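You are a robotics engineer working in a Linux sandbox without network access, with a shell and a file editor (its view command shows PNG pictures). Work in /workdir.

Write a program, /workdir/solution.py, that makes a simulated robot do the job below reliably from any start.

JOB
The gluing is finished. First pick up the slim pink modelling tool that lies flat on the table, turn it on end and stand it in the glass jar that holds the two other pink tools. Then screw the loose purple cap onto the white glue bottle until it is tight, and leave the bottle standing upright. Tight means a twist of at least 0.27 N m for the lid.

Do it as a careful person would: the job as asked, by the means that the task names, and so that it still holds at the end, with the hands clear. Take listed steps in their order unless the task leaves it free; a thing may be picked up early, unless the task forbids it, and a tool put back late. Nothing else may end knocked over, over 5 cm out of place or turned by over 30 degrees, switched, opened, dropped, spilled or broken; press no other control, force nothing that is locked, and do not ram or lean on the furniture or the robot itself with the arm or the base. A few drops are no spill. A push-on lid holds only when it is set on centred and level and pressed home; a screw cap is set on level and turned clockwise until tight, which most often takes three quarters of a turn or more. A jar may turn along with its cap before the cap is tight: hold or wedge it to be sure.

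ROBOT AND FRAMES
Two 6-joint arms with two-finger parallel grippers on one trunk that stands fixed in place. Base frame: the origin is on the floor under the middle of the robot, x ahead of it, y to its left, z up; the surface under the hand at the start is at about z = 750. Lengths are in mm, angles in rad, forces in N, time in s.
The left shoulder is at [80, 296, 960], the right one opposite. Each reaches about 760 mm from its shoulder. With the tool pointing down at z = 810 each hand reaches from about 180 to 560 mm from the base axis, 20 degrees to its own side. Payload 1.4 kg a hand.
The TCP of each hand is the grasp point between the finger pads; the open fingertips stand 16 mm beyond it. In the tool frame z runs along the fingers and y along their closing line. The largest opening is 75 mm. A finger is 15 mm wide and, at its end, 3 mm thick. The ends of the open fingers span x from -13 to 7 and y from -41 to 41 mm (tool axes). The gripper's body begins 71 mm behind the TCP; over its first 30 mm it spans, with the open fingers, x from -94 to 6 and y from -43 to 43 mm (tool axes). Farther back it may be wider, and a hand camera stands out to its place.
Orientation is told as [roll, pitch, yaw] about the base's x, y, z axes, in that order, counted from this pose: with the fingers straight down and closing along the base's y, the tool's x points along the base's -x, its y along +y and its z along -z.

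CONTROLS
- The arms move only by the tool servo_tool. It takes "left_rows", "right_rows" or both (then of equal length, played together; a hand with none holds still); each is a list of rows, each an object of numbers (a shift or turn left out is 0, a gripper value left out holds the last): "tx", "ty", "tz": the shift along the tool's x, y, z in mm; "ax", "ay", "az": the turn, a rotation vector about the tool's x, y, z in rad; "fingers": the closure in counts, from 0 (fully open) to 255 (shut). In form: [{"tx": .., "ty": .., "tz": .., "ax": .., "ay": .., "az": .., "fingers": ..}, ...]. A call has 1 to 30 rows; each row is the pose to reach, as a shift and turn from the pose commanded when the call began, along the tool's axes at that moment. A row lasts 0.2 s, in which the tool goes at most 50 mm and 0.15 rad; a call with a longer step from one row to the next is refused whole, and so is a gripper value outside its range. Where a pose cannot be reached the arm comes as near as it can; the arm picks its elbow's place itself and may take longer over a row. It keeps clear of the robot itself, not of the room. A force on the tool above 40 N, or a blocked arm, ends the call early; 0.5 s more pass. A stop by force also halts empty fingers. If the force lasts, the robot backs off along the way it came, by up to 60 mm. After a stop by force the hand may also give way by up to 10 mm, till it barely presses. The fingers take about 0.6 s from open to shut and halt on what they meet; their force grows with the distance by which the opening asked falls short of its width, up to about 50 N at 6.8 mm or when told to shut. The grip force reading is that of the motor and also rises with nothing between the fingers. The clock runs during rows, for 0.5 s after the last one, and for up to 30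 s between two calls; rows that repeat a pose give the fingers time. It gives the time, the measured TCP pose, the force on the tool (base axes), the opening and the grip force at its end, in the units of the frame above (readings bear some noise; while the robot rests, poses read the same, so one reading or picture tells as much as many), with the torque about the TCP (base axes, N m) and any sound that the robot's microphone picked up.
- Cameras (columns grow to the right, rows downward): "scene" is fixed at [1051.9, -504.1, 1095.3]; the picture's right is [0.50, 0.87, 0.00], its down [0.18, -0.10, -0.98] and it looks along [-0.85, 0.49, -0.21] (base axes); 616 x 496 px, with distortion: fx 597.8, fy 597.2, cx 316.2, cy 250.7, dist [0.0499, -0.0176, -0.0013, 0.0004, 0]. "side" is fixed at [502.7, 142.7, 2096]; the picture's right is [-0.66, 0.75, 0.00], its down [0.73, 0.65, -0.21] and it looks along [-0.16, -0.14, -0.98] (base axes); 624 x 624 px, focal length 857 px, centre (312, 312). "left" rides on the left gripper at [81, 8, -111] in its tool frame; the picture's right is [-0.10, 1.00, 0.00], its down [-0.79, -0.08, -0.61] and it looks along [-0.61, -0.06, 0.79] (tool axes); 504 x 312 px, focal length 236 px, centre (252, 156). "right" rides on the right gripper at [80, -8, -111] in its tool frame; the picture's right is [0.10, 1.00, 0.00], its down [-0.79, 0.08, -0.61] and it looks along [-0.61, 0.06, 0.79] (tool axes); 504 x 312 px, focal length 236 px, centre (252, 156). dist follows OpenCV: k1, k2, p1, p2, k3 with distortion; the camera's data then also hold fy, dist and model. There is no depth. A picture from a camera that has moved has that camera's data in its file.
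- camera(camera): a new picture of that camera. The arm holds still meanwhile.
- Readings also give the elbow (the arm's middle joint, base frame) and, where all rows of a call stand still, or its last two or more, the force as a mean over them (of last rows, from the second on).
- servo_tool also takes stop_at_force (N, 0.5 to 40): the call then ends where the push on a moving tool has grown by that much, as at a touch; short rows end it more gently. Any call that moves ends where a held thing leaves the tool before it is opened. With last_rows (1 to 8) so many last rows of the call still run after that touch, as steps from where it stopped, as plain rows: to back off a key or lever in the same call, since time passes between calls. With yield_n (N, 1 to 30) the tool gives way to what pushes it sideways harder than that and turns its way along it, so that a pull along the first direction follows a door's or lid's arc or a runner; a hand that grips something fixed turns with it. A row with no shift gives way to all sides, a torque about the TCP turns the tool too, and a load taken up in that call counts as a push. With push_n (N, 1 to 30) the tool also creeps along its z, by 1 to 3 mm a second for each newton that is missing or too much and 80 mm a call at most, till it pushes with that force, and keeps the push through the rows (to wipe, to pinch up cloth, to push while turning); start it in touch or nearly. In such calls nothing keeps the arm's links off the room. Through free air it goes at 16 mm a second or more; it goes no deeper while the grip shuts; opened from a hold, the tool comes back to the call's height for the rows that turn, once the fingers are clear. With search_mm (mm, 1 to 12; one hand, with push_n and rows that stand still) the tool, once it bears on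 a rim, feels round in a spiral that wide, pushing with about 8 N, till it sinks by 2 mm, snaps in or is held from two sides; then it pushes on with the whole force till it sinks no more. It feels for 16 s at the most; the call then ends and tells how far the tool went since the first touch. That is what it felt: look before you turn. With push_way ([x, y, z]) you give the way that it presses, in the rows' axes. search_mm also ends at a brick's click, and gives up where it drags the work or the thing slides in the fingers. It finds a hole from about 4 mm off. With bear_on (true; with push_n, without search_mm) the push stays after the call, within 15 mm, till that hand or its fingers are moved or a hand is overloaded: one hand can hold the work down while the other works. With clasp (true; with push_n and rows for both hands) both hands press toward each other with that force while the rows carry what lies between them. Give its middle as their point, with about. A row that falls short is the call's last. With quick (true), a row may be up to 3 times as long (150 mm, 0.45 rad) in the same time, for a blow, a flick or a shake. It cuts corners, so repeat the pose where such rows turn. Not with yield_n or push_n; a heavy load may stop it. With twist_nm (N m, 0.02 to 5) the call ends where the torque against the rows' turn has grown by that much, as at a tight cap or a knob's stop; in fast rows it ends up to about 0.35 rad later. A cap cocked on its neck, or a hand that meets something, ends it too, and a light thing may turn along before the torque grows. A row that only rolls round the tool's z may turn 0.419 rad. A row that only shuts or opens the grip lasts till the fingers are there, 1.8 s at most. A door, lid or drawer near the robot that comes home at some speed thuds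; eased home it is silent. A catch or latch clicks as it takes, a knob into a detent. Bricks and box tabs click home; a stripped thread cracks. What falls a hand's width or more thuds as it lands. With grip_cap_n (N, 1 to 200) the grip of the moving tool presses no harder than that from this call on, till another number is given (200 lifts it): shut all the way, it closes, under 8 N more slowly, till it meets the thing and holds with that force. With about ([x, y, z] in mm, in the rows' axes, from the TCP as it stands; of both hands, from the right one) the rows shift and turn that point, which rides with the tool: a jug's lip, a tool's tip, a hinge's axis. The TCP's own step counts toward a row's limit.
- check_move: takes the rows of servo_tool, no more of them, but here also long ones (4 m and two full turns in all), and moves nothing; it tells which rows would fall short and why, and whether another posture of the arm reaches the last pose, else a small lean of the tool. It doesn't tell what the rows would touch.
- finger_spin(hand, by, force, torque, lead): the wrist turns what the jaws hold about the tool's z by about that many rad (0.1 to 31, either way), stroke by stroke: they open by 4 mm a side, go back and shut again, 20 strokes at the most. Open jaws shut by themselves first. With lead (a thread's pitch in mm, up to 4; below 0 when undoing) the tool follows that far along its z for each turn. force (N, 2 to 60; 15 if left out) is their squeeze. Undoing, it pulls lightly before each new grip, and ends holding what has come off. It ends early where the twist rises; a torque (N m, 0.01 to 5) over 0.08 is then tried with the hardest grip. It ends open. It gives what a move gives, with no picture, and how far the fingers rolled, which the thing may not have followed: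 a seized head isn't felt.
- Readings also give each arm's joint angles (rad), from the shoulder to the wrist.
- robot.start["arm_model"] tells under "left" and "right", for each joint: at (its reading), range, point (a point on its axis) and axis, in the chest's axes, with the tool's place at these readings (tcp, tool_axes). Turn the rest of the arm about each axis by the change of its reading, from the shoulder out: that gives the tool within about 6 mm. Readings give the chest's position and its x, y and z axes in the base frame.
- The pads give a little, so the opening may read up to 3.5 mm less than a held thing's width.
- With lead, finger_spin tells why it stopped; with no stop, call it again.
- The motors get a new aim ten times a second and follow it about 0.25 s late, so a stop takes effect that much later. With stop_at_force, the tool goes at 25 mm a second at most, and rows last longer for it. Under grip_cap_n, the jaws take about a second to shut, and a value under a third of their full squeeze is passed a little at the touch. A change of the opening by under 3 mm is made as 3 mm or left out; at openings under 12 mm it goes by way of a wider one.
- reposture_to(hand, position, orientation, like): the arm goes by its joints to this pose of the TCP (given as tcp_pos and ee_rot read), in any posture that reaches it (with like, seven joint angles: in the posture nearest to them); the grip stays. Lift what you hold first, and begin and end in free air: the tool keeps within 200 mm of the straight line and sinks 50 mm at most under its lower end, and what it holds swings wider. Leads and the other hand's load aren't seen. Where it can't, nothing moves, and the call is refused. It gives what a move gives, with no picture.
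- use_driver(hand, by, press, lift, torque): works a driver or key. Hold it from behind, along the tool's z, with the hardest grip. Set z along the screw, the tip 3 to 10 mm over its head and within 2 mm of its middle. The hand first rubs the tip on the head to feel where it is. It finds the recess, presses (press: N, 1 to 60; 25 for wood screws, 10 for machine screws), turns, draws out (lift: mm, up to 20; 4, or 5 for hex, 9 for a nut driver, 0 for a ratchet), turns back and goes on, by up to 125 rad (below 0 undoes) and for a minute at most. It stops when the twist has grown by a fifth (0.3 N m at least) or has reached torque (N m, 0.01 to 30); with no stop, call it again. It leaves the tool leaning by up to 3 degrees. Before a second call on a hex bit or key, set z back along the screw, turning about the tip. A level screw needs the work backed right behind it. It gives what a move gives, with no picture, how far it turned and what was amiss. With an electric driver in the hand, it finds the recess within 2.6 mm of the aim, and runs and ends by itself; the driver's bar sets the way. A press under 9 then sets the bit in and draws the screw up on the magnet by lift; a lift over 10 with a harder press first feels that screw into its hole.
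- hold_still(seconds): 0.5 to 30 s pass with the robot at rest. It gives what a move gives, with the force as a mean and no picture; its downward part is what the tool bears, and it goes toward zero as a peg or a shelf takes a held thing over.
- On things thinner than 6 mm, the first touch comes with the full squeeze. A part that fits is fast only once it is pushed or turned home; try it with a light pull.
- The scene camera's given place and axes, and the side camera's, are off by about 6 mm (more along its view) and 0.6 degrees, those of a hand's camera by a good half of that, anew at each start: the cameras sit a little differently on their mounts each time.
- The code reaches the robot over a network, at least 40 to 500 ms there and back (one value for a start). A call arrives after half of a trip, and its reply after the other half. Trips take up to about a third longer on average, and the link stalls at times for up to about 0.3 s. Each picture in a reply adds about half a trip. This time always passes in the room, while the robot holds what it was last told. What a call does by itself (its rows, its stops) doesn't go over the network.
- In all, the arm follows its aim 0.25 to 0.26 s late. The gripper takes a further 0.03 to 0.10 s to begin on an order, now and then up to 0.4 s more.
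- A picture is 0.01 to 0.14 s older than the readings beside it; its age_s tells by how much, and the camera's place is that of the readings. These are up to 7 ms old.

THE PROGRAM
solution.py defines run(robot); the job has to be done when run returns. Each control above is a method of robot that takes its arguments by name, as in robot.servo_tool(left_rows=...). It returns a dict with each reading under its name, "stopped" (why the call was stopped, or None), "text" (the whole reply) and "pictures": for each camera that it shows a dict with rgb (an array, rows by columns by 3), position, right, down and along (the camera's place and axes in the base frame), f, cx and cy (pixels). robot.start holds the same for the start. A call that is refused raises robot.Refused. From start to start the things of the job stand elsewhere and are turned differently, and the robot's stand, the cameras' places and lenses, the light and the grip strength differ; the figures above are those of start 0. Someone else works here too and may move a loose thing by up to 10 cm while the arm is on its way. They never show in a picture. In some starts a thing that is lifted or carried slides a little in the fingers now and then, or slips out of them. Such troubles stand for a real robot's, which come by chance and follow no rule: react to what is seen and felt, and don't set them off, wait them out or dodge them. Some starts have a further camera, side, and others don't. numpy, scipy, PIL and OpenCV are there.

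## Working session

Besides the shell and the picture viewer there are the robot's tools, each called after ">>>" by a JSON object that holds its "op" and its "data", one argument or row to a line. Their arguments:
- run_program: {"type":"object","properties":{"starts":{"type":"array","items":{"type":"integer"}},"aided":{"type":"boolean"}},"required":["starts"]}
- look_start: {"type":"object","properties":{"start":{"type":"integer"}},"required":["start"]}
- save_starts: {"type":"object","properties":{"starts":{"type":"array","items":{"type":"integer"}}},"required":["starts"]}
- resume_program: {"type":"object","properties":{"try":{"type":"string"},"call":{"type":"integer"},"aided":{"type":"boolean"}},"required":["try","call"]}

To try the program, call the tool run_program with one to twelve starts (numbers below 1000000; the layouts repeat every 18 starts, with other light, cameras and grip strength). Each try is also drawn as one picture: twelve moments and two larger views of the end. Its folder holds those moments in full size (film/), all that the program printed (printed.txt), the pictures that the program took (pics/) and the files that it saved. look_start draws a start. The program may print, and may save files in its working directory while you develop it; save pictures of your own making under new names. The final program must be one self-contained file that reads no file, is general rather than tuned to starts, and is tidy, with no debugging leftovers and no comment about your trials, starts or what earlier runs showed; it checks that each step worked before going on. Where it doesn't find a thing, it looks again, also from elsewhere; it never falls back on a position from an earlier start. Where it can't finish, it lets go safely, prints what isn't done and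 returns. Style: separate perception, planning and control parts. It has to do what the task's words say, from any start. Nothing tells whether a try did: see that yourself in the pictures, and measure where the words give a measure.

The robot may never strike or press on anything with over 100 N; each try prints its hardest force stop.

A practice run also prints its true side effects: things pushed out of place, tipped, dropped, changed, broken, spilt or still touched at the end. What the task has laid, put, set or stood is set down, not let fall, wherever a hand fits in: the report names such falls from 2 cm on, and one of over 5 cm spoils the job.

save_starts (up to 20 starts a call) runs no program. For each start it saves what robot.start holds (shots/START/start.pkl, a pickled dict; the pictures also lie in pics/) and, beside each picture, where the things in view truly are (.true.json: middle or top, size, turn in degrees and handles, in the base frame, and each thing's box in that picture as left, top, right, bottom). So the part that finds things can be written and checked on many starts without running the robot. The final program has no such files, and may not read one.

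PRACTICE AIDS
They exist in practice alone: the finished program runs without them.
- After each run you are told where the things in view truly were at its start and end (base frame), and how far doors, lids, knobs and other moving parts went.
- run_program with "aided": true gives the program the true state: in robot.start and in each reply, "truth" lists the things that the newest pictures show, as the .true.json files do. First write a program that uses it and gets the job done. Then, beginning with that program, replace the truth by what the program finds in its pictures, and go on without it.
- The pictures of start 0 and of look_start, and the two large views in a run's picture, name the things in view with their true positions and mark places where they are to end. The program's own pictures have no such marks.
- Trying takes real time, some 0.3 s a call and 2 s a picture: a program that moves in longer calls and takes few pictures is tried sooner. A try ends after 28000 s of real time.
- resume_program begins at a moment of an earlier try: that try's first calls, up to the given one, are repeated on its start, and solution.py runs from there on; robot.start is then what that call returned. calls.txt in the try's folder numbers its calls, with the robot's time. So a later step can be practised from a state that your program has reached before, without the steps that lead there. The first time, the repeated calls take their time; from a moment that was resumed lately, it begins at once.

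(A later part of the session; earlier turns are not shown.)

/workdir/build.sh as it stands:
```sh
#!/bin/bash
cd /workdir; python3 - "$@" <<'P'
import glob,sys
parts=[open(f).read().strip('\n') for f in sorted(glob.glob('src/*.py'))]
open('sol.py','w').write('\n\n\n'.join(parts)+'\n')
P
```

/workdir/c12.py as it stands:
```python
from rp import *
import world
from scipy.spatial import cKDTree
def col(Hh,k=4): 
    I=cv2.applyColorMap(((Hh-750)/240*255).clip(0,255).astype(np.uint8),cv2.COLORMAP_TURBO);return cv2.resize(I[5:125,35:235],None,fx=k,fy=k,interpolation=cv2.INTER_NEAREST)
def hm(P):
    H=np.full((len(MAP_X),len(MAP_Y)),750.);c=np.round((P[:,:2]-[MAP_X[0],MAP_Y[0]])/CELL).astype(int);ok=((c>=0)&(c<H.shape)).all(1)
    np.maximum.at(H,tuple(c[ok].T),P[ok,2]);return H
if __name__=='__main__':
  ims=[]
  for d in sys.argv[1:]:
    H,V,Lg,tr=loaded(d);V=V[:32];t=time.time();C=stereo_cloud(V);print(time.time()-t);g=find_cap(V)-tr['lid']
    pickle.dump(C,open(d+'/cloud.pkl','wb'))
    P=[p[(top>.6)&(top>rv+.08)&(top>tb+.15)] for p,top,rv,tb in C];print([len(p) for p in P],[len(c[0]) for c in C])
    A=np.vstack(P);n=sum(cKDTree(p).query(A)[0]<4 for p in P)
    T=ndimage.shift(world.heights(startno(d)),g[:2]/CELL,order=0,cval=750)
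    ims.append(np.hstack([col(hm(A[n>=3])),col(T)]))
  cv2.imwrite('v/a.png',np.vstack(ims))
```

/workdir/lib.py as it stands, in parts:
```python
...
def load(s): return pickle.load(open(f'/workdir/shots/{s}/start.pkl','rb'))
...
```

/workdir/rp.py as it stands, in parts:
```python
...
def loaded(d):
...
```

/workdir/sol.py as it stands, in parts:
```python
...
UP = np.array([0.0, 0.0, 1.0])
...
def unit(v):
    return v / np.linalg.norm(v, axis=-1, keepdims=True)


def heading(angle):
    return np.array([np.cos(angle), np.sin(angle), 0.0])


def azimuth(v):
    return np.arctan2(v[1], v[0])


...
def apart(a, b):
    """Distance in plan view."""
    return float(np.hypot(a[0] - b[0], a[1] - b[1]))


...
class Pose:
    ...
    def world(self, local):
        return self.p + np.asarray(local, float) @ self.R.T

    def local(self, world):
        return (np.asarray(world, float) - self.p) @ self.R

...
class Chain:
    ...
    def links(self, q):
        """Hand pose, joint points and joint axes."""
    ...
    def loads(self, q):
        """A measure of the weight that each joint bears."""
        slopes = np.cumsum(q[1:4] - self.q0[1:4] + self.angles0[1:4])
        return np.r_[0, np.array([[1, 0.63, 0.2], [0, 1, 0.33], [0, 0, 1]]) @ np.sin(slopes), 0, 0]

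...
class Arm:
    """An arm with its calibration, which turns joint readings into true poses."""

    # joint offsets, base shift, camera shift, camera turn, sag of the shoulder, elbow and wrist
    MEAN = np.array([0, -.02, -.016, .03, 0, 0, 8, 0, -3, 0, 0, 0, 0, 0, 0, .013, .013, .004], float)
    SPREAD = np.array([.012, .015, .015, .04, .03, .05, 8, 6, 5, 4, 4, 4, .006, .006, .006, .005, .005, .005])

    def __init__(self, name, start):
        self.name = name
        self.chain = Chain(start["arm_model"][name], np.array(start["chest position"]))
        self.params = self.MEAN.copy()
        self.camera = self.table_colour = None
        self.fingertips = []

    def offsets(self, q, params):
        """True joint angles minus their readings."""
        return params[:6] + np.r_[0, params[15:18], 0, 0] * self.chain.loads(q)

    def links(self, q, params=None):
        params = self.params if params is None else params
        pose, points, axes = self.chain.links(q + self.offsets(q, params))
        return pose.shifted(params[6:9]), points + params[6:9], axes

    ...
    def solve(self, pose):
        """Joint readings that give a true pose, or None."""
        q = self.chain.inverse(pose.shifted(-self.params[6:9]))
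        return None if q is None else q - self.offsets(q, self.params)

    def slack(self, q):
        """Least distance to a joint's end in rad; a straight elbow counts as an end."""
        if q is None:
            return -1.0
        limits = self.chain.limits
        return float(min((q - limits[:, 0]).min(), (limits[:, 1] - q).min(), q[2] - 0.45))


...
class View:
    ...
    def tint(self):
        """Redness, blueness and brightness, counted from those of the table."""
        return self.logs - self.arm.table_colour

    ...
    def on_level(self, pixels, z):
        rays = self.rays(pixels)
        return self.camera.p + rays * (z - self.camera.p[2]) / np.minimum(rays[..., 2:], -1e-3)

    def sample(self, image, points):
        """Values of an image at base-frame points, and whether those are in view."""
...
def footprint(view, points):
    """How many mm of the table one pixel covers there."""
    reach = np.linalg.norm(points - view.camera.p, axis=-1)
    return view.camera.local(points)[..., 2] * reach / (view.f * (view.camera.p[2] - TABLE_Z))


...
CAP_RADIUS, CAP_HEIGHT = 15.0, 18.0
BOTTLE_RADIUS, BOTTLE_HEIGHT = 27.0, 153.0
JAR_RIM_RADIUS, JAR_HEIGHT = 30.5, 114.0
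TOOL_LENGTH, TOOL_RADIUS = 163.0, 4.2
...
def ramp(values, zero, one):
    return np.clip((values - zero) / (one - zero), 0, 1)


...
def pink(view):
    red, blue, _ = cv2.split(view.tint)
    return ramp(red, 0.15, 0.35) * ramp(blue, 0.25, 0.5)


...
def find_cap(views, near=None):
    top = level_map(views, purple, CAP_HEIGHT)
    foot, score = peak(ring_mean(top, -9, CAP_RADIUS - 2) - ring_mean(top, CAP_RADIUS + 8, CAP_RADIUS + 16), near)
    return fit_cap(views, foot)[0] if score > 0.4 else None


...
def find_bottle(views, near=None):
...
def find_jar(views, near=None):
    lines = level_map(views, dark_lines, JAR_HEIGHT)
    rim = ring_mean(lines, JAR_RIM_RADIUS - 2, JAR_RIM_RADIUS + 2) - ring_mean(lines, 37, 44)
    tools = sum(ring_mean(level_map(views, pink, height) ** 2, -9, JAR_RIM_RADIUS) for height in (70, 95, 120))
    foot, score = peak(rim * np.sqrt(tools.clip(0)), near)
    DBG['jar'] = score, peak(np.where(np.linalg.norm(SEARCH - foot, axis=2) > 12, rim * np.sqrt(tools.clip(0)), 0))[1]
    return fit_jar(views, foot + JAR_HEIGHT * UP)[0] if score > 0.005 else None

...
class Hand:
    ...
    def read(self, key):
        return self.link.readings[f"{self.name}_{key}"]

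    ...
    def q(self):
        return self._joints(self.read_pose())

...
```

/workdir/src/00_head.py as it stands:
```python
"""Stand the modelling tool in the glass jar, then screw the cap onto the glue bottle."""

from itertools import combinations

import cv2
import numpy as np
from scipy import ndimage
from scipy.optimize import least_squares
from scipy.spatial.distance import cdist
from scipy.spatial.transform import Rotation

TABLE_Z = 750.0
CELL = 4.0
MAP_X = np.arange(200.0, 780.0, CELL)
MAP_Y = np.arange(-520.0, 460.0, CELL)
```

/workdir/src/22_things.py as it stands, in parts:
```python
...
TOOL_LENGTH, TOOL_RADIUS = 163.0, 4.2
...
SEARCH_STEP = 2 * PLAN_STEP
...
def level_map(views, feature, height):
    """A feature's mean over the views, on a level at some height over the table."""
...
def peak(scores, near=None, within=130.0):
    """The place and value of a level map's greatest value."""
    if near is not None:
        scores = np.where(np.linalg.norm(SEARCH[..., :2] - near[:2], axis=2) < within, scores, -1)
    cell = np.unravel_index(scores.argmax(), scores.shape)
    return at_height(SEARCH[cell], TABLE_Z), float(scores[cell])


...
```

View /workdir/v/a.png

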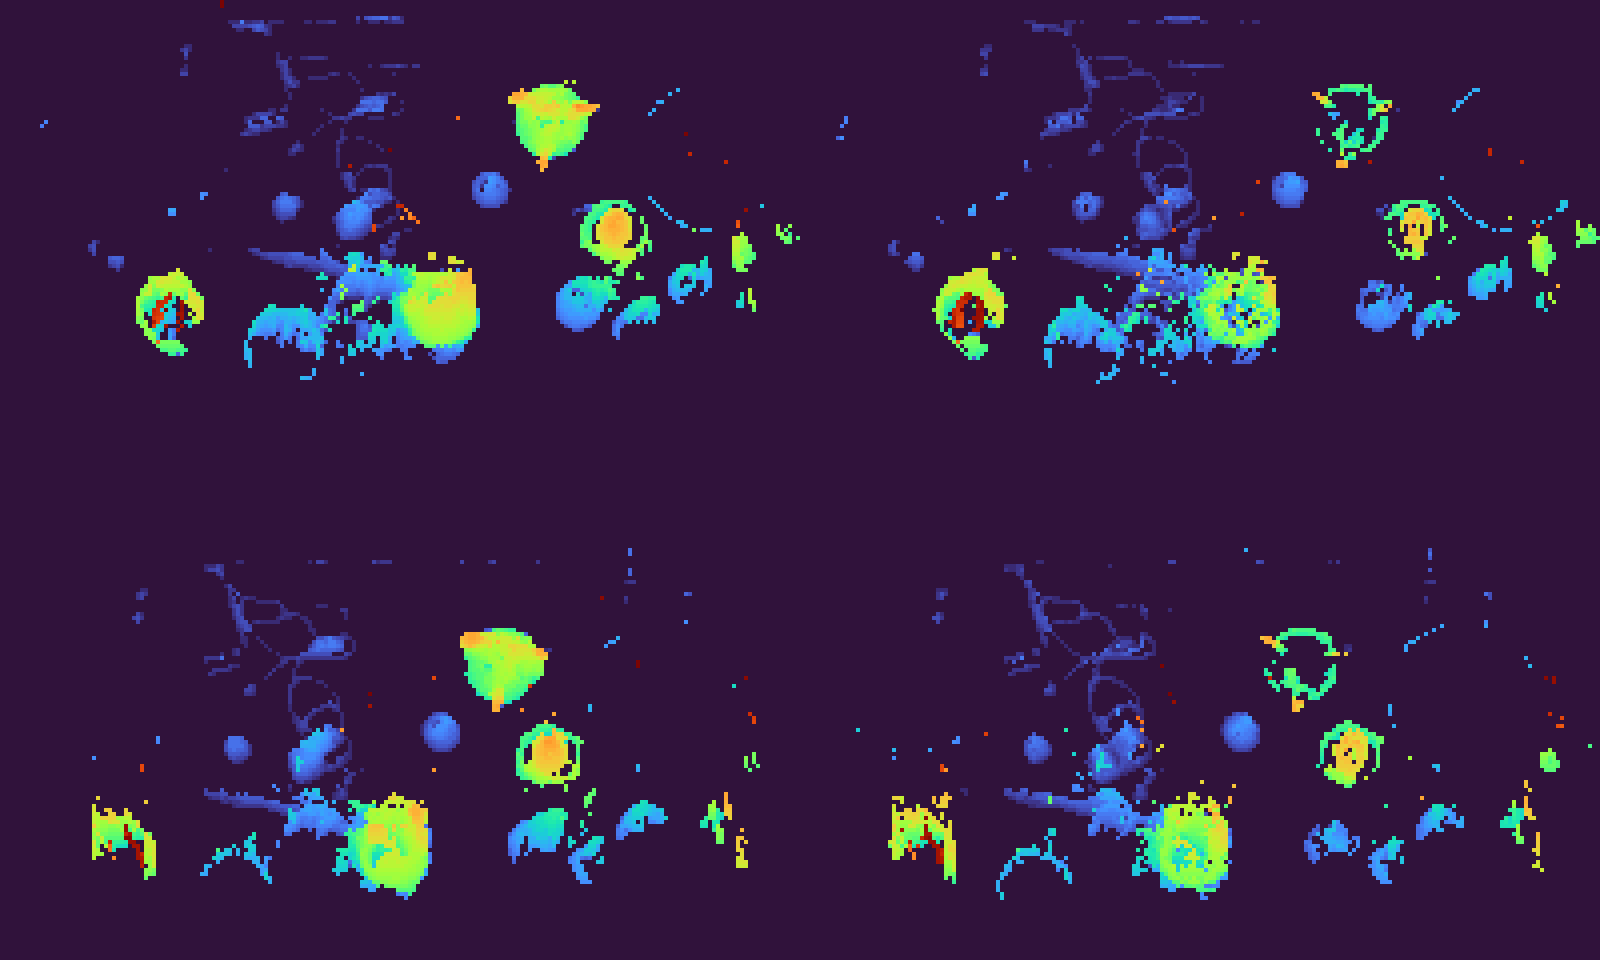

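```bash
cd /workdir; cat > src/23_heights.py <<'EOF'
# ---------------------------------------------------------------------------
# Perception: the heights of everything else
# ---------------------------------------------------------------------------

SHRINK = 0.6                                                     # size of the pictures used for stereo
SWEEP = TABLE_Z + 380 - 1 / np.linspace(1 / 386, 1 / 135, 96)    # heights that stereo tries
LEVELS = TABLE_Z + CELL * np.arange(76)
GRID = np.stack(np.broadcast_arrays(MAP_X[:, None], MAP_Y, 0.0), -1)


def level_homography(view, z):
    """From (x, y, 1) on a level to the pixels of a shrunk view."""
    lens = np.array([[view.f, 0, view.centre[0] + 0.5], [0, view.f, view.centre[1] + 0.5], [0, 0, 1]])
    shrink = np.array([[SHRINK, 0, -0.5], [0, SHRINK, -0.5], [0, 0, 1]])
    return shrink @ lens @ view.camera.R.T @ np.c_[np.eye(3)[:, :2], z * UP - view.camera.p]


def shrunk(view):
    light = cv2.resize(view.logs[..., 2] + 0.5 * view.logs[..., 0], None, None, SHRINK, SHRINK, cv2.INTER_AREA)
    return light, cv2.resize(view.free, light.shape[::-1], interpolation=cv2.INTER_NEAREST)


def stereo_points(view, others):
    """Base-frame points on the edges in a view, by matching them with other views."""
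    light, free = shrunk(view)
    edges = np.nonzero(cv2.Canny((light * 50).clip(0, 255).astype(np.uint8), 10, 22, L2gradient=True) * free)

    def local_mean(image):
        return cv2.blur(image, (5, 5))[edges]

    mean = local_mean(light)
    variance = local_mean(light * light) - mean ** 2
    scores = np.zeros((len(others), len(SWEEP), len(mean)), np.float32)
    for j, other in enumerate(others):
        images = shrunk(other)
        for k, z in enumerate(SWEEP):
            warp = level_homography(other, z) @ np.linalg.inv(level_homography(view, z))
            copy, seen = (cv2.warpPerspective(image, warp, light.shape[::-1], flags=cv2.WARP_INVERSE_MAP | way)
                          for image, way in zip(images, (cv2.INTER_LINEAR, cv2.INTER_NEAREST)))
            level = local_mean(copy)
            spread = variance + local_mean(copy * copy) - level ** 2 + 0.25 * (mean - level) ** 2 + 1e-3
            scores[j, k] = 2 * seen[edges] * (local_mean(copy * light) - mean * level) / spread
    scores = np.sort(scores, 0)[-2:].mean(0)
    best, top = scores.argmax(0), scores.max(0)
    rival = np.where(abs(np.arange(len(SWEEP))[:, None] - best) > 4, scores, 0).max(0)
    points = view.on_level((np.c_[edges[::-1]] + 0.5) / SHRINK - 0.5, SWEEP[best][:, None])
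    return points[(top > 0.62) & (top > rival + 0.05) & (top > scores[:3].max(0) + 0.08)]


def stereo_solids(views):
    """Cells (x, y, level) in which several views agree on an edge."""
    clouds = []
    for view in views:
        baselines = np.array([np.linalg.norm(other.camera.p - view.camera.p) for other in views])
        clouds.append(stereo_points(view, [views[i] for i in baselines.argsort() if baselines[i] > 35][:6]))
    points = np.vstack(clouds)
    points = points[sum(cKDTree(cloud).query(points)[0] < 4.5 for cloud in clouds) >= 3]
    cells = np.round((points - GRID[0, 0] - TABLE_Z * UP) / CELL).astype(int)
    solid = np.zeros(GRID.shape[:2] + LEVELS.shape, bool)
    solid[tuple(cells[((cells >= 0) & (cells < solid.shape)).all(1)].T)] = True
    return solid


def thin_things(view):
    """Where a view differs from its close surroundings."""
    image = (view.logs * [100, 100, 45] + [128, 128, 0]).clip(0, 255).astype(np.uint8)
    contrast = np.linalg.norm(cv2.GaussianBlur(image.astype(np.float32), (0, 0), 0.7) - cv2.medianBlur(image, 21), axis=2)
    return cv2.dilate(ramp(contrast, 6, 14), np.ones((3, 3), np.uint8))


def rods(views, solid):
    """Cells of thin things that rise from tall solids: nearly every view shows something there."""
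    votes, count = np.zeros((2,) + solid.shape, np.float32)
    for view in views:
        image = thin_things(view)
        for k in np.flatnonzero((LEVELS > TABLE_Z + 95) & (LEVELS < TABLE_Z + 245)):
            values, seen = view.sample(image, GRID + LEVELS[k] * UP)
            seen &= np.linalg.norm(GRID + LEVELS[k] * UP - view.camera.p, axis=2) < 430
            votes[..., k] += seen * values
            count[..., k] += seen
    parts = ndimage.label(votes > 0.74 * (count + 1.5), np.ones((3, 3, 3)))[0]
    return np.isin(parts, parts[solid & (parts > 0)])


def height_map(views):
    solid = stereo_solids(views)
    heights = ((solid | rods(views, solid)) * LEVELS).max(2).clip(TABLE_Z)
    tall = np.where(heights > TABLE_Z + 190, heights, 0)         # fewer views see these: give them room
    return np.maximum(ndimage.grey_closing(heights, 3), ndimage.maximum_filter(tall, 7))


def bare_map(views):
    """Cells in which the table looks bare."""
    tints = []
    for view in views:
        values, seen = view.sample(cv2.GaussianBlur(view.tint, (0, 0), 1), GRID + TABLE_Z * UP)
        strange = np.linalg.norm(values * [1, 1, 0.35], axis=2) > 0.2
        tints.append(np.where(seen & (footprint(view, GRID + TABLE_Z * UP) < 3), np.where(strange, -0.6, 1), 0))
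    return np.sum(tints, 0) > 0
EOF
sed -i 's/^from scipy.spatial.distance import cdist/from scipy.spatial import cKDTree\n&/' src/00_head.py; sh build.sh
cat > c15.py <<'EOF'
from c12 import *
cv2.setNumThreads(1)
for d in sys.argv[1:]:
    H,V,Lg,tr=loaded(d);V=V[:32];t=time.time();pickle.dump((height_map(V),bare_map(V)),open(d+'/hm.pkl','wb'));print(time.time()-t)
EOF
export OMP_NUM_THREADS=1 OPENBLAS_NUM_THREADS=1
python c15.py runs/017_start{0,1,4,5} & python c15.py runs/017_start{10,15,20,27}; wait
cat > c16.py <<'EOF'
from c12 import *
ims=[]
for s in(0,1,4,5,10,15,20,27):
    h,b=pickle.load(open(f'runs/017_start{s}/hm.pkl','rb'));I=cv2.applyColorMap(((h-750)/240*255).clip(0,255).astype(np.uint8),cv2.COLORMAP_TURBO);I[(h<755)&b]=(255,255,255)
    ims.append(cv2.resize(I[8:115,25:235],None,fx=3.5,fy=3.5,interpolation=cv2.INTER_NEAREST))
cv2.imwrite('v/a.png',np.vstack([np.hstack(ims[i:i+2]) for i in range(0,8,2)]))
EOF
python c16.py
```

```text
20.06522011756897
20.301836490631104
20.527957677841187
20.297383785247803
20.544425010681152
20.25106143951416
20.96331810951233
20.491890907287598
```

View /workdir/v/a.png

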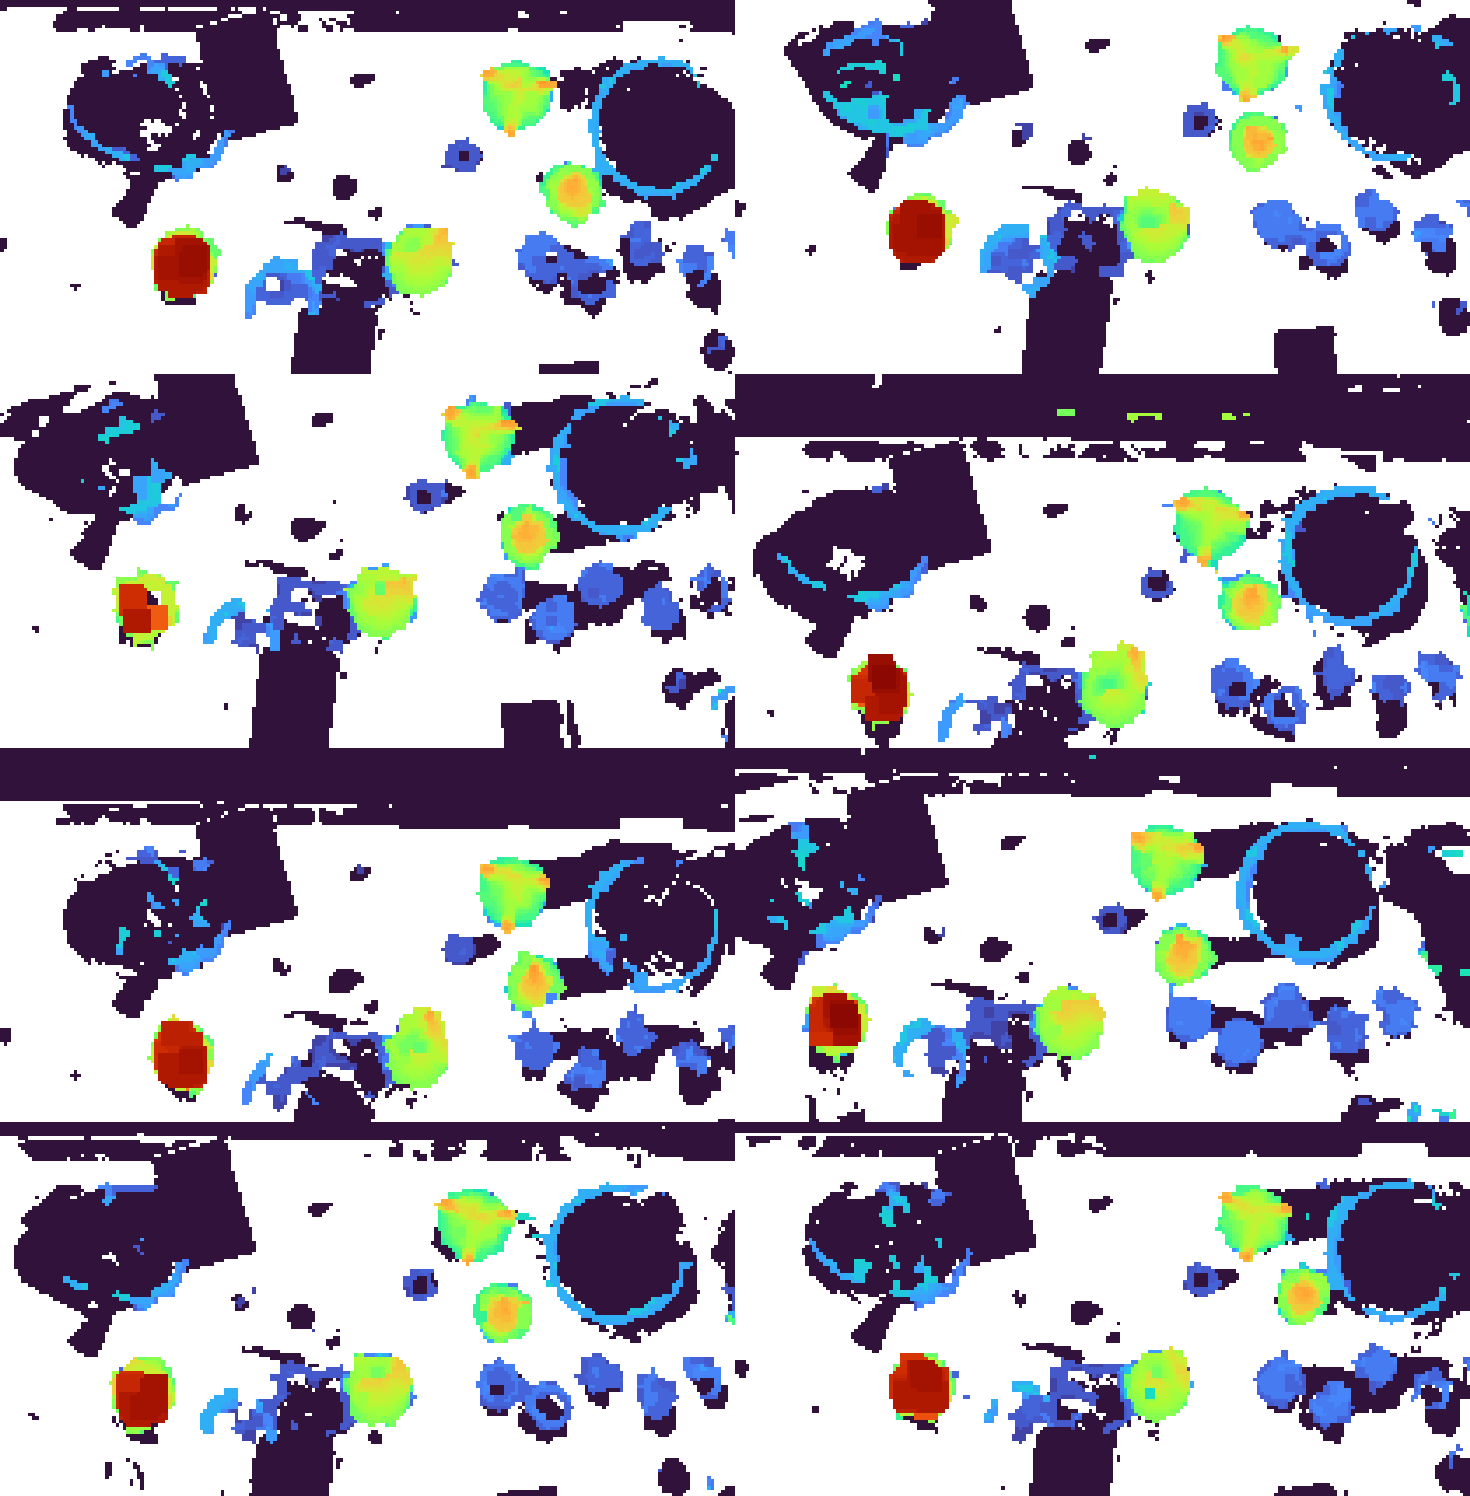

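```bash
cd /workdir; cat > c17.py <<'EOF'
from rp import *
ims=[]
for s in(0,1,4,5,10,15,20,27):
    H,V,Lg,tr=loaded(f'runs/017_start{s}');V=V[:32];g=find_cap(V)-tr['lid'];c=tr['spoon modelling tool']+[g[0],g[1],0];u=heading(np.radians(78));w=np.cross(UP,u)
    P=c+np.arange(-100,100,.4)[None,:,None]*u+np.arange(-20,20,.4)[:,None,None]*w
    A=[];T=[]
    for v in V:
        if footprint(v,c)>2.2: continue
        a,seen=v.sample(v.rgb.astype(np.float32),P);A.append(np.where(seen[...,None],a,np.nan));T.append(np.where(seen[...,None],v.sample(v.tint.astype(np.float32),P)[0],np.nan))
    M=np.nan_to_num(np.nanmedian(A,0));T=np.nan_to_num(np.nanmedian(T,0))
    ims.append(np.hstack([M[...,::-1],np.dstack([(T[...,1]*400+40).clip(0,255)]*3),np.dstack([(T[...,0]*400+128).clip(0,255)]*3)]).astype(np.uint8))
    if s in(0,10): print((T[44:56,::25].mean(0).T*100).round().astype(int))
cv2.imwrite('v/a.png',np.vstack(ims))
EOF
python c17.py 2>&1 | grep -v Warn
```

```text
[[ -1   0  -2  -7 -10  -9  16  12   3  35  24  48  21   5  12  -6  -7  -4  -1  -1]
 [ -2  -2   3  10  13  14  30  24  20  36  32  47  30  19  22  12  11   8   4   7]
 [  2  -1   3  18  35  38  30  29  34  21  19  11  15  19  16  29  22   2 -15 -13]]
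[[ -1   0   1  -2  -4  -6   8  10  -2  15  24  32  35  15  17  -3  -3   0  -1  -2]
 [ -2  -3  -3   1   5  10  20  19  14  22  25  31  32  19  21   8   7   3   7  11]
 [  3   0  -8  -5   0  14  13   9   7   4  -1 -11 -22 -21 -26 -28 -39 -59 -48 -51]]
```

View /workdir/v/a.png

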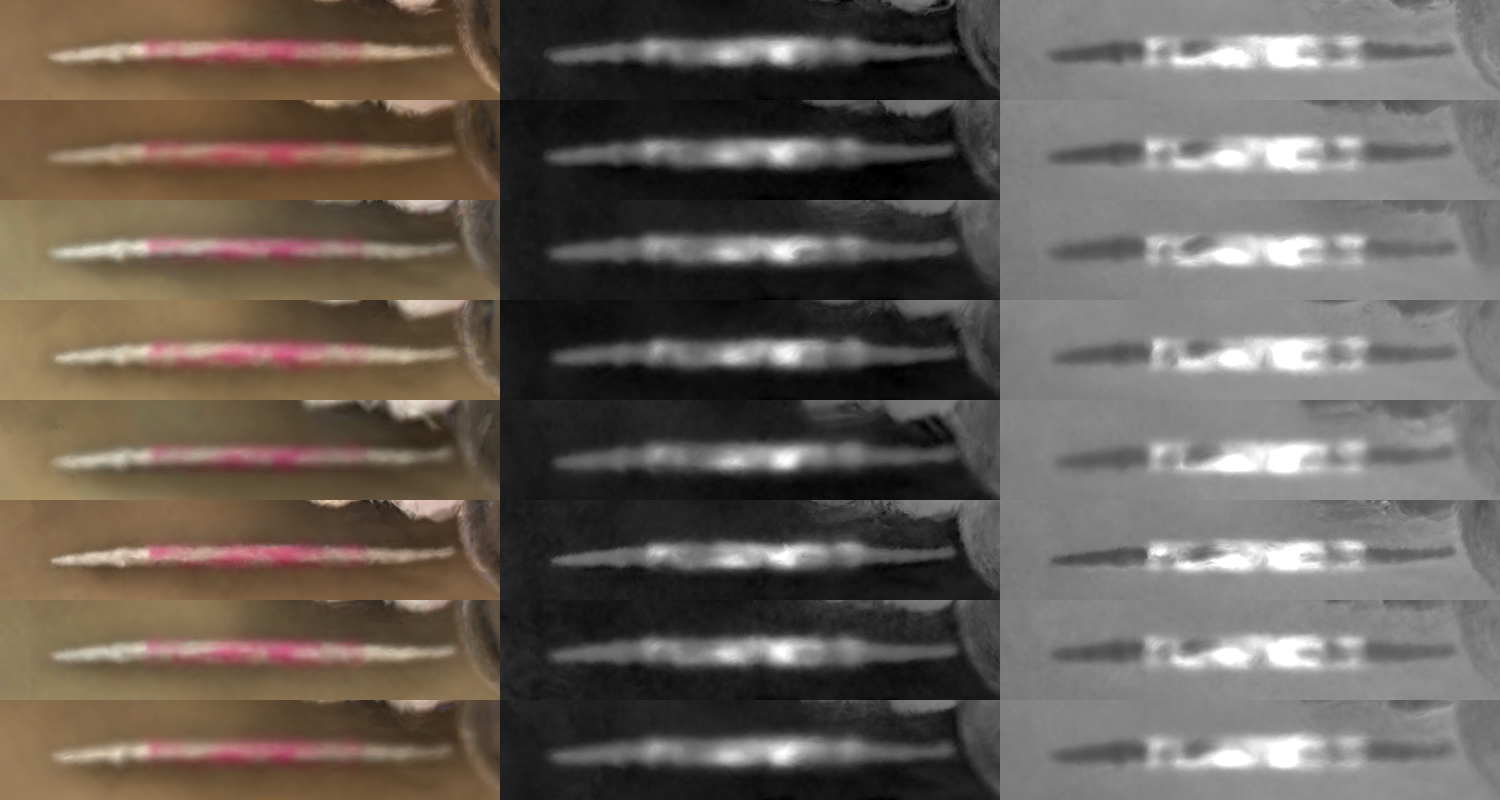

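```bash
cd /workdir; python - <<'EOF'
s=open('src/22_things.py').read()
s=s.replace("\nDBG={}\n","")
s+='''

class Rod:
    """Where the modelling tool is: its middle, and the direction of its length."""

    def __init__(self, centre, axis):
        self.centre, self.axis = np.array(centre, float), unit(np.array(axis, float))

    def at(self, along):
        return self.centre + np.multiply.outer(along, self.axis)

    def carried(self, before, after):
        return Rod(after.world(before.local(self.centre)), after.R @ before.R.T @ self.axis)


def rosy(view):
    red, blue, _ = cv2.split(view.tint)
    return ramp(blue + 0.7 * red, 0.08, 0.5) * ramp(red, -0.1, 0.05)


def fit_tool(views, rod, across, spans=(12, 6, 6)):
    """Slide a rod along itself and swing its ends `across` until it fits; gives it and the fit's quality."""
    along = np.arange(-90.0, 91, 4)
    handle, blade = abs(along) < 43, (abs(along) > 45) & (abs(along) < TOOL_LENGTH / 2 - 2)
    weights = np.c_[1.0 * handle - 1.5 * blade, 1.0 * handle + 2.0 * blade - 1.0 * (abs(along) > 83), 0.3 * blade]
    parts = []
    for view in views:
        image = (view.tint.clip([-0.15, -0.1, -0.8], [0.3, 0.4, 0.8])).astype(np.float32)
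        seen = view.sample(image, rod.at(along)[None])[1][0]
        flank = 8 * unit(np.cross(rod.axis, rod.centre - view.camera.p))
        if (seen & handle).sum() > 4:
            parts.append((view, image, seen, flank, (200 / np.linalg.norm(view.camera.p - rod.centre)) ** 2))
    if not parts:
        return rod, 0.0
    steps = np.stack(np.meshgrid(*[np.linspace(-s, s, 9) for s in spans]), -1).reshape(-1, 3)
    shifts = np.zeros(3)
    for scale in (1, 0.35, 0.12):
        tried, scores = shifts + scale * steps, 0
        s = along + tried[:, :1]
        points = rod.at(s) + np.multiply.outer(tried[:, 1:2] * (0.5 - s / 160) + tried[:, 2:] * (0.5 + s / 160), across)
        for view, image, seen, flank, trust in parts:
            left, one, other, right = (view.sample(image, points[:, seen] + k * flank)[0] for k in (-1, -0.2, 0.2, 1))
            scores = scores + trust * ((one + other - left - right) / 2 * weights[seen]).sum((1, 2))
        shifts, best = tried[scores.argmax()], points[scores.argmax()]
    total = sum(part[4] * (part[2] & (handle | blade)).sum() for part in parts)
    return Rod((best[0] + best[-1]) / 2, best[-1] - best[0]), float(scores.max() / total)


def find_tool(views, near=None):
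    """The tool where it lies flat on the table."""
    ridge = cv2.morphologyEx(level_map(views, rosy, TOOL_RADIUS), cv2.MORPH_TOPHAT, np.ones((6, 6), np.uint8))
    span, found = np.arange(-18, 19) * SEARCH_STEP, []
    for angle in np.radians(np.arange(0, 180, 4)):
        along, across = (span[:, None] * np.cos(a) + span * np.sin(a) for a in (angle, angle + np.pi / 2))
        line, flanks = ((abs(along) < 42) * ramp(abs(abs(across) - offset), 3.5, 1) for offset in (0, 10))
        kernel = line / line.sum() - flanks / flanks.sum()
        found.append((*peak(cv2.filter2D(np.sqrt(ridge), -1, kernel), near), angle))
    foot, score, angle = max(found, key=lambda row: row[1])
    rod, quality = fit_tool(views, Rod(foot + TOOL_RADIUS * UP, heading(angle)), heading(angle + np.pi / 2), (20, 8, 8))
    DBG['tool'] = score, max(r[1] for r in found if apart(r[0], foot) > 50), quality
    return rod if score > 0.3 and quality > 0.12 else None


DBG={}
'''
open('src/22_things.py','w').write(s)
EOF
sh build.sh; cat > c18.py <<'EOF'
from rp import *
for s in(0,1,4,5,10,15,20,27):
    H,V,Lg,tr=loaded(f'runs/017_start{s}');V=V[:32];g=find_cap(V)-tr['lid'];c=tr['spoon modelling tool']+[g[0],g[1],0];u=heading(np.radians(78));w=np.cross(UP,u)
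    t=time.time();r=find_tool(V);t=time.time()-t;print(s,'%.1fs'%t,np.array(DBG['tool']),r and ((r.centre-c)@np.c_[u,w],round(np.degrees(azimuth(r.axis)),1)),end=' | ')
    for i in(7,10,11,28,20): r=find_tool([V[i]]);print(np.array(DBG['tool']),r and (r.centre-c)@np.c_[u,w],end='')
    print()
EOF
python c18.py
```

```text
/workdir/sol.py:674: RuntimeWarning: invalid value encountered in sqrt
  found.append((*peak(cv2.filter2D(np.sqrt(ridge), -1, kernel), near), angle))
Traceback (most recent call last):
  File "/workdir/c18.py", line 4, in <module>
    t=time.time();r=find_tool(V);t=time.time()-t;print(s,'%.1fs'%t,np.array(DBG['tool']),r and ((r.centre-c)@np.c_[u,w],round(np.degrees(azimuth(r.axis)),1)),end=' | ')
                    ~~~~~~~~~^^^
  File "/workdir/sol.py", line 677, in find_tool
    DBG['tool'] = score, max(r[1] for r in found if apart(r[0], foot) > 50), quality
                         ~~~^^^^^^^^^^^^^^^^^^^^^^^^^^^^^^^^^^^^^^^^^^^^^^^
ValueError: max() iterable argument is empty
```

```bash
cd /workdir; sed -i 's/np.ones((6, 6), np.uint8))/np.ones((7, 7), np.uint8))/; s/max(r\[1\] for r in found if apart(r\[0\], foot) > 50)/max([0]+[r[1] for r in found if apart(r[0], foot) > 50])/' src/22_things.py; sh build.sh; python c18.py
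```

```text
0 0.9s [0.66 0.31 0.42] (array([1.73, 0.88]), np.float64(77.7)) | [0.41 0.28 0.32] [359.69 211.47][0.7  0.36 0.51] [-0.67 -0.54][0.71 0.56 0.51] [2.45 2.05][0.67 0.59 0.5 ] [-0.67  0.89][0.7  0.66 0.18] [138.35 237.63]
1 0.9s [0.65 0.3  0.43] (array([0.78, 1.12]), np.float64(77.6)) | [0.67 0.51 0.46] [1.49 0.02][0.69 0.35 0.52] [0.34 0.04][0.54 0.34 0.33] [170.92 -54.79][0.65 0.49 0.52] [1.21 1.35][0.7  0.3  0.21] [132.54 266.62]
4 0.8s [0.68 0.32 0.4 ] (array([ 1.76, -0.29]), np.float64(77.8)) | [0.71 0.5  0.48] [ 1.61 -1.04][0.73 0.44 0.49] [ 0.07 -1.45][0.42 0.38 0.27] [162.32 -65.24][0.69 0.47 0.45] [ 0.11 -0.13][0.7  0.35 0.12] [105.04 266.52]
5 0.8s [0.64 0.31 0.42] (array([2.94, 1.94]), np.float64(77.8)) | [0.38 0.29 0.3 ] [340.51 192.37][0.67 0.6  0.49] [1.   0.76][0.69 0.52 0.49] [3.56 2.51][0.65 0.61 0.32] [138.28 -69.13][0.66 0.63 0.33] [3.54 2.04]
10 0.8s [0.64 0.3  0.38] (array([1.89, 2.99]), np.float64(77.3)) | [0.57 0.45 0.31] [366.08 193.59][0.66 0.4  0.43] [-1.88  1.17][0.68 0.46 0.47] [2.51 3.51][0.66 0.64 0.44] [2.14 2.98][0.6  0.54 0.26] [-5.87  3.75]
15 0.8s [0.67 0.35 0.39] (array([1.39, 2.25]), np.float64(77.3)) | [0.44 0.37 0.5 ] [2.54 1.81][0.73 0.48 0.49] [-0.46  1.49][0.53 0.38 0.43] [157.49 -81.77][0.65 0.5  0.44] [0.8  2.61][0.65 0.5  0.12] None
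20 0.8s [0.66 0.31 0.43] (array([1.19, 0.88]), np.float64(77.8)) | [0.41 0.4  0.08] None[0.69 0.52 0.5 ] [ 0.09 -0.02][0.53 0.39 0.33] [165.47 -71.97][0.65 0.6  0.52] [0.94 0.75][0.73 0.58 0.22] [118.35 240.97]
27 0.8s [0.67 0.28 0.41] (array([2.17, 1.14]), np.float64(77.7)) | [0.56 0.47 0.41] [365.62 209.22][0.72 0.39 0.49] [ 0.52 -0.35][0.71 0.41 0.49] [2.42 2.04][0.64 0.45 0.49] [1.24 0.98][0.61 0.55 0.23] [133.67 247.51]
```

```bash
cd /workdir
cp src/30_space.py old_30_space.py
python - <<'EOF'
s=open('src/10_geometry.py').read()
s=s.replace('''        slopes = np.cumsum(q[1:4] - self.q0[1:4] + self.angles0[1:4])
        return np.r_[0, np.array([[1, 0.63, 0.2], [0, 1, 0.33], [0, 0, 1]]) @ np.sin(slopes), 0, 0]''','''        slopes = np.cumsum(q[..., 1:4] - self.q0[1:4] + self.angles0[1:4], -1)
        return np.sin(slopes) @ [[0, 1, 0, 0, 0, 0], [0, 0.63, 1, 0, 0, 0], [0, 0.2, 0.33, 1, 0, 0]]''')
s=s.replace(".006, .006, .006, .005, .005, .005])",".006, .006, .006, .006, .006, .006])")
open('src/10_geometry.py','w').write(s)
s=open('src/23_heights.py').read()
s=s.replace("np.arange(76)","np.arange(100)")
a=s.index('def bare_map')
s=s[:a]+'''def bare_map(views):
    """Cells in which the table looks bare, in light or in shadow."""
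    votes, points = 0, GRID + TABLE_Z * UP
    for view in views:
        values, seen = view.sample(cv2.GaussianBlur(view.tint, (0, 0), 1), points)
        red, blue, light = cv2.split(values)
        bare = (np.hypot(red, blue) < 0.2 - 0.2 * light.clip(-0.6, 0)) & (light < 0.45) & (light > -1.2)
        votes = votes + (seen & (footprint(view, points) < 3)) * np.where(bare, 1, -0.6)
    return votes > 0


def jar_contents(views, rim):
    """Points on the pink tools that stand in the jar, counted from the middle of its rim."""
    across, down = np.arange(-39, 40, 3.0), np.arange(8 - JAR_HEIGHT, 40, 3.0)
    points = np.stack(np.meshgrid(across, across, down), -1)
    samples = [view.sample(pink(view), rim + points) for view in views]
    share = sum(values * seen for values, seen in samples) / (1 + sum(seen for _, seen in samples))
    return points[share > 0.6 * share.max()]
'''
open('src/23_heights.py','w').write(s)
EOF
cat > src/25_scene.py <<'EOF'
class Scene:
    """What is known of the table: the job's things, and the heights of all else."""

    def __init__(self, views):
        self.tool, self.jar = find_tool(views), find_jar(views)
        self.cap, self.bottle = find_cap(views), find_bottle(views)
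        self.clutter, self.bare = height_map(views), bare_map(views)
        self.clutter[~self._table_top()] = TABLE_Z
        self.jar_tools, self.jar_tips = np.zeros((2, 0, 3))
        if self.jar is not None:
            self.jar_tools = jar_contents(views, self.jar)
            tips = within(self.jar, 50) & (self.clutter > self.jar[2] + 22)
            self.jar_tips = (GRID + self.clutter[..., None] * UP)[tips] - self.jar
        for place, radius in ((self.jar, 50), (self.cap, 26), (self.bottle, 38)):
            if place is not None:
                self.clutter[within(place, radius)] = TABLE_Z
                self.bare[within(place, radius)] = True
        if self.tool is not None:
            for place in self.tool.at(np.arange(-80, 81, 8)):
                self.bare[within(place, 11)] = True

    def _table_top(self):
        outline = cv2.convexHull(cv2.findNonZero(ndimage.binary_opening(self.bare, np.ones((9, 9))).astype(np.uint8)))
        return cv2.fillConvexPoly(np.zeros(self.bare.shape, np.uint8), outline, 1) > 0

    def heights(self, without=""):
        """The map of heights with the job's standing things drawn in."""
        columns = []
        if self.jar is not None:
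            columns += [(self.jar + 4 * UP, JAR_RADIUS)] + [(self.jar + tip, 3) for tip in self.jar_tips]
        if self.cap is not None and "cap" not in without:
            columns.append((self.cap + CAP_HEIGHT * UP, CAP_RADIUS))
        if self.bottle is not None and "bottle" not in without:
            columns += [(self.bottle + rise * UP, radius) for rise, radius in BOTTLE_OUTLINE]
        heights = self.clutter.copy()
        for top, radius in columns:
            heights = np.maximum(heights, within(top, radius) * top[2])
        return heights

    def bare_room(self, without=""):
        """How far each cell is from anything that is not bare table, in mm."""
        return ndimage.distance_transform_edt(self.bare & (self.heights(without) < TABLE_Z + 6), CELL) - CELL / 2


def within(place, radius):
    """The cells round a place."""
    return np.hypot(GRID[..., 0] - place[0], GRID[..., 1] - place[1]) <= radius


def read_map(values, points):
    cells = (np.asarray(points)[..., :2] - GRID[0, 0, :2]) / CELL
    return ndimage.map_coordinates(values, np.moveaxis(cells, -1, 0), order=1)
EOF
cat > src/30_space.py <<'EOF'
# ---------------------------------------------------------------------------
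# Planning: the shapes of the arms, the free space, and routes through it
# ---------------------------------------------------------------------------

def beads(a, b, radius, step):
    """Spheres (x, y, z, r) strung from a to b."""
    a, b = np.array(a, float), np.array(b, float)
    share = np.linspace(0, 1, int(np.ceil(np.linalg.norm(b - a) / step)) + 1)[:, None]
    return np.c_[a + share * (b - a), np.full(len(share), radius)]


# the finger on the +y side when shut: at each z, how far it reaches along -x and along +y
FINGER = np.vstack([beads([7, y, z], [back, y, z], 0, 12)
                    for z, back, thick in [(16, -10, 3), (6, -17, 4), (-5, -26, 7), (-15, -37, 10), (-25, -48, 14),
                                           (-33, -59, 18), (-41, -72, 23), (-49, -100, 29), (-66, -100, 29)]
                    for y in (0, thick)])
HAND_BODY = np.vstack([beads([-84, y, -78], [-4, y, -78], 14, 16) for y in (-33, -11, 11, 33)]
                      + [beads([-44, 0, -100], [-44, 0, -180], 30, 16), [[-82, 0, -102, 19]]])
NOTHING = np.zeros((0, 4))


def fingers(gap):
    finger = FINGER + [0, gap / 2, 0, 0]
    return np.vstack([finger, finger * [1, -1, 1, 1]])


class Body:
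    """An arm, its hand and the hand's load as spheres that ride on the links."""

    def __init__(self, arm, gap, load=NOTHING):
        chain, box = arm.chain, arm.camera.world([0, 0, -11])
        self.arm = arm
        self.hand = np.vstack([load, fingers(gap), HAND_BODY, [[*box, 19]], beads([-16, 0, -130], box, 6, 12)])
        motor = chain.home.world(chain.wrist) + chain.axes[4] * chain.signs[4] * 52
        parts = {5: np.c_[chain.home.world(self.hand[:, :3]), self.hand[:, 3]],
                 3: np.vstack([[[*motor, 41]], beads(chain.points[3], motor, 36, 30)]),
                 2: np.vstack([[[*chain.points[3], 46]], beads(chain.points[2], chain.points[3], 38, 35)])}
        spheres = np.vstack(list(parts.values()))
        self.centres, self.radii = spheres[:, :3], spheres[:, 3]
        self.joint = np.repeat(list(parts), [len(part) for part in parts.values()])
        self.tips = np.flatnonzero((self.hand[:, 2] > -20) | (np.arange(len(self.hand)) < len(load)))

    def at(self, path):
        """The spheres' centres for each set of joint angles."""
        chain, params, path = self.arm.chain, self.arm.params, np.array(path)
        angles = path + self.arm.offsets(path, params) - chain.q0
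        centres = np.repeat(self.centres[None], len(path), 0)
        for j in reversed(range(6)):
            R, end = Rotation.from_rotvec(-angles[:, j, None] * chain.axes[j]).as_matrix(), (self.joint >= j).sum()
            centres[:, :end] = (centres[:, :end] - chain.points[j]) @ R + chain.points[j]
        return centres + params[6:9]

    def spheres(self, q):
        return np.c_[self.at([q])[0], self.radii]


def sphere_gap(a, b):
    return float((cdist(a[:, :3], b[:, :3]) - a[:, 3:] - b[:, 3]).min())


class Space:
    """Distances to whatever stands on the table, and to the spheres of the other arm."""

    def __init__(self, heights, spheres=NOTHING):
        solid = (LEVELS <= heights[..., None]) & (heights[..., None] > TABLE_Z + 2.5 * CELL)
        for x, y, z, radius in spheres:
            rows, columns = np.nonzero(within((x, y), radius + CELL))
            centres = GRID[rows, columns, None] + LEVELS[:, None] * UP
            solid[rows, columns] |= np.linalg.norm(centres - [x, y, z], axis=2) < max(radius - CELL / 2, CELL)
        self.field = ndimage.distance_transform_edt(~solid, CELL).astype(np.float32) - CELL / 2

    def distances(self, points):
        cells = (points - GRID[0, 0] - TABLE_Z * UP) / CELL
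        return ndimage.map_coordinates(self.field, np.moveaxis(cells, -1, 0), order=1, cval=200.0)

    def gaps(self, body, path, touching=False):
        """The least room round a body for each set of joint angles; `touching` tips may be on the table."""
        centres = body.at(path)
        heights = centres[..., 2] - TABLE_Z
        heights[:, body.tips] += 200 * touching
        return (np.minimum(self.distances(centres), heights) - body.radii).min(1)

    def room(self, body, poses, touching=False):
        """The least room at some hand poses; very negative where the arm does not reach one."""
        path = []
        for pose in poses:
            path.append(body.arm.solve(pose))
            if body.arm.slack(path[-1]) < 0.04:
                return -999.0
        return float(self.gaps(body, path, touching).min())


LEVERS = np.array([450, 450, 350, 250, 200, 130])     # about how far the hand goes for each joint's rad


def filled(corners, step=9.0):
    """Joint angles at short steps through some corners."""
    return np.vstack([np.linspace(a, b, 2 + int(np.linalg.norm((b - a) * LEVERS) / step))[1:]
                      for a, b in zip(corners, corners[1:])])


def route(body, space, start, goal, wanted=32.0):
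    """Corners of a short way in joint space that keeps well clear of everything, or None."""
    def cost(vias):
        corners = np.vstack([start, vias, goal])
        lack = (wanted - space.gaps(body, filled(corners))).clip(0)
        return np.linalg.norm(np.diff(corners, axis=0) * LEVERS, axis=1).sum() + (lack ** 3).sum() / 40 + 4 * lack.max() ** 2

    if space.gaps(body, filled([start, goal])).min() > wanted:
        return [goal]
    lowest, highest = (body.arm.chain.limits + [0.05, -0.05]).T
    lowest[2] = 0.5
    guesses = [start + np.outer(shares, goal - start) - np.outer([0.7, 1, 1, 0.7], lift) * size
               for shares in ([0, 0.2, 0.8, 1], [0.2, 0.4, 0.6, 0.8]) for size in (0, 0.12, 0.25, 0.45)
               for lift in ([0, 1, 0, 0, 0, 0], [0, 1, -0.4, -0.6, 0, 0])]
    best, vias = min(((cost(v), v) for v in np.clip(guesses, lowest, highest)), key=lambda pair: pair[0])
    random = np.random.default_rng(0)
    for spread in np.geomspace(35, 5, 350):
        change = random.normal(size=6) * (random.random(6) < 0.6) * spread / LEVERS
        trial = np.clip(vias + np.outer(random.random(4) < 0.4, change), lowest, highest)
        if (value := cost(trial)) < best:
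            best, vias = value, trial
    ends, least = space.gaps(body, [start, goal]).min(), space.gaps(body, filled([start, *vias, goal])).min()
    return [*vias, goal] if least > min(ends - 3, 6) else None
EOF
sed -i 's/^BOTTLE_RADIUS, BOTTLE_HEIGHT = 27.0, 153.0/&\nBOTTLE_OUTLINE = [(-38, 27), (-28, 22), (-19, 16), (8, 15)]      # height over the mouth, radius/; s/^JAR_RIM_RADIUS, JAR_HEIGHT = 30.5, 114.0/JAR_RADIUS, JAR_RIM_RADIUS, JAR_HEIGHT = 35.0, 30.5, 114.0/' src/22_things.py
sh build.sh; cat > c19.py <<'EOF'
from rp import *
import sol
cv2.setNumThreads(1)
for d in sys.argv[1:]:
    H,V,Lg,tr=loaded(d);V=V[:32];h=pickle.load(open(d+'/hm.pkl','rb'))[0];sol.height_map=lambda v:h.copy()
    S=Scene(V);pickle.dump(S,open(d+'/scene.pkl','wb'));P=S.jar_tools
    print(d,len(P),len(S.jar_tips),S.jar_tips.mean(0),[P[abs(P[:,2]-z)<5,:2].mean(0).round() for z in(-90,-60,-30,0,20) if (abs(P[:,2]-z)<5).any()],P[:,2].min(),P[:,2].max())
EOF
export OMP_NUM_THREADS=1 OPENBLAS_NUM_THREADS=1
python c19.py runs/017_start{0,1,4,5} & python c19.py runs/017_start{10,15,20,27}; wait
cat > c16.py <<'EOF'
from c12 import *
ims=[]
for s in(0,5,10,15):
    S=pickle.load(open(f'runs/017_start{s}/scene.pkl','rb'));h=S.heights();I=cv2.applyColorMap(((h-750)/240*255).clip(0,255).astype(np.uint8),cv2.COLORMAP_TURBO);I[(h<755)&S.bare]=(255,255,255)
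    I=cv2.resize(I[8:115,25:235],None,fx=3,fy=3,interpolation=cv2.INTER_NEAREST);J=np.zeros((len(I),160,3),np.uint8)
    for p in S.jar_tools:
        c=cv2.applyColorMap(np.uint8([[(p[2]+110)*1.6]]),cv2.COLORMAP_TURBO)[0,0].tolist();cv2.circle(J,(int(80+2*p[1]),int(80+2*p[0])),2,c,-1);cv2.circle(J,(int(80+p[1]),int(200-p[2])),1,c,-1)
    cv2.circle(J,(80,80),56,(255,255,255));ims.append(np.hstack([I,J]))
cv2.imwrite('v/a.png',np.vstack([np.hstack(ims[i:i+2]) for i in range(0,4,2)]))
EOF
python c16.py
```

```text
runs/017_start10 508 52 [-23.53  18.11  36.44] [array([  6., -15.]), array([ 5., -2.]), array([-1.,  6.]), array([-11.,  18.])] -88.0 14.0
runs/017_start15 714 98 [-11.89  10.61  32.87] [array([  7., -14.]), array([ 6., -1.]), array([-1.,  6.]), array([-9., 19.])] -91.0 14.0
runs/017_start20 653 92 [-9.    9.68 29.98] [array([ 6., -2.]), array([0., 7.]), array([-7., 19.])] -85.0 11.0
runs/017_start27 502 60 [-13.08  13.83  27.15] [array([  8., -16.]), array([ 6., -2.]), array([-2.,  4.]), array([-9., 19.])] -91.0 11.0
runs/017_start0 557 96 [-11.13  10.92  29.75] [array([  6., -15.]), array([ 6., -2.]), array([0., 7.]), array([-8., 20.])] -88.0 14.0
runs/017_start1 600 55 [-10.13  15.58  30.23] [array([  6., -15.]), array([ 6., -2.]), array([ 3., 10.]), array([-7., 18.])] -88.0 14.0
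runs/017_start4 689 87 [-7.27 10.38 30.77] [array([ 6., -2.]), array([2., 9.]), array([-10.,  19.])] -85.0 14.0
runs/017_start5 584 42 [-21.73  23.42  35.11] [array([  6., -15.]), array([ 5., -2.]), array([0., 7.]), array([-8., 19.])] -88.0 14.0
```

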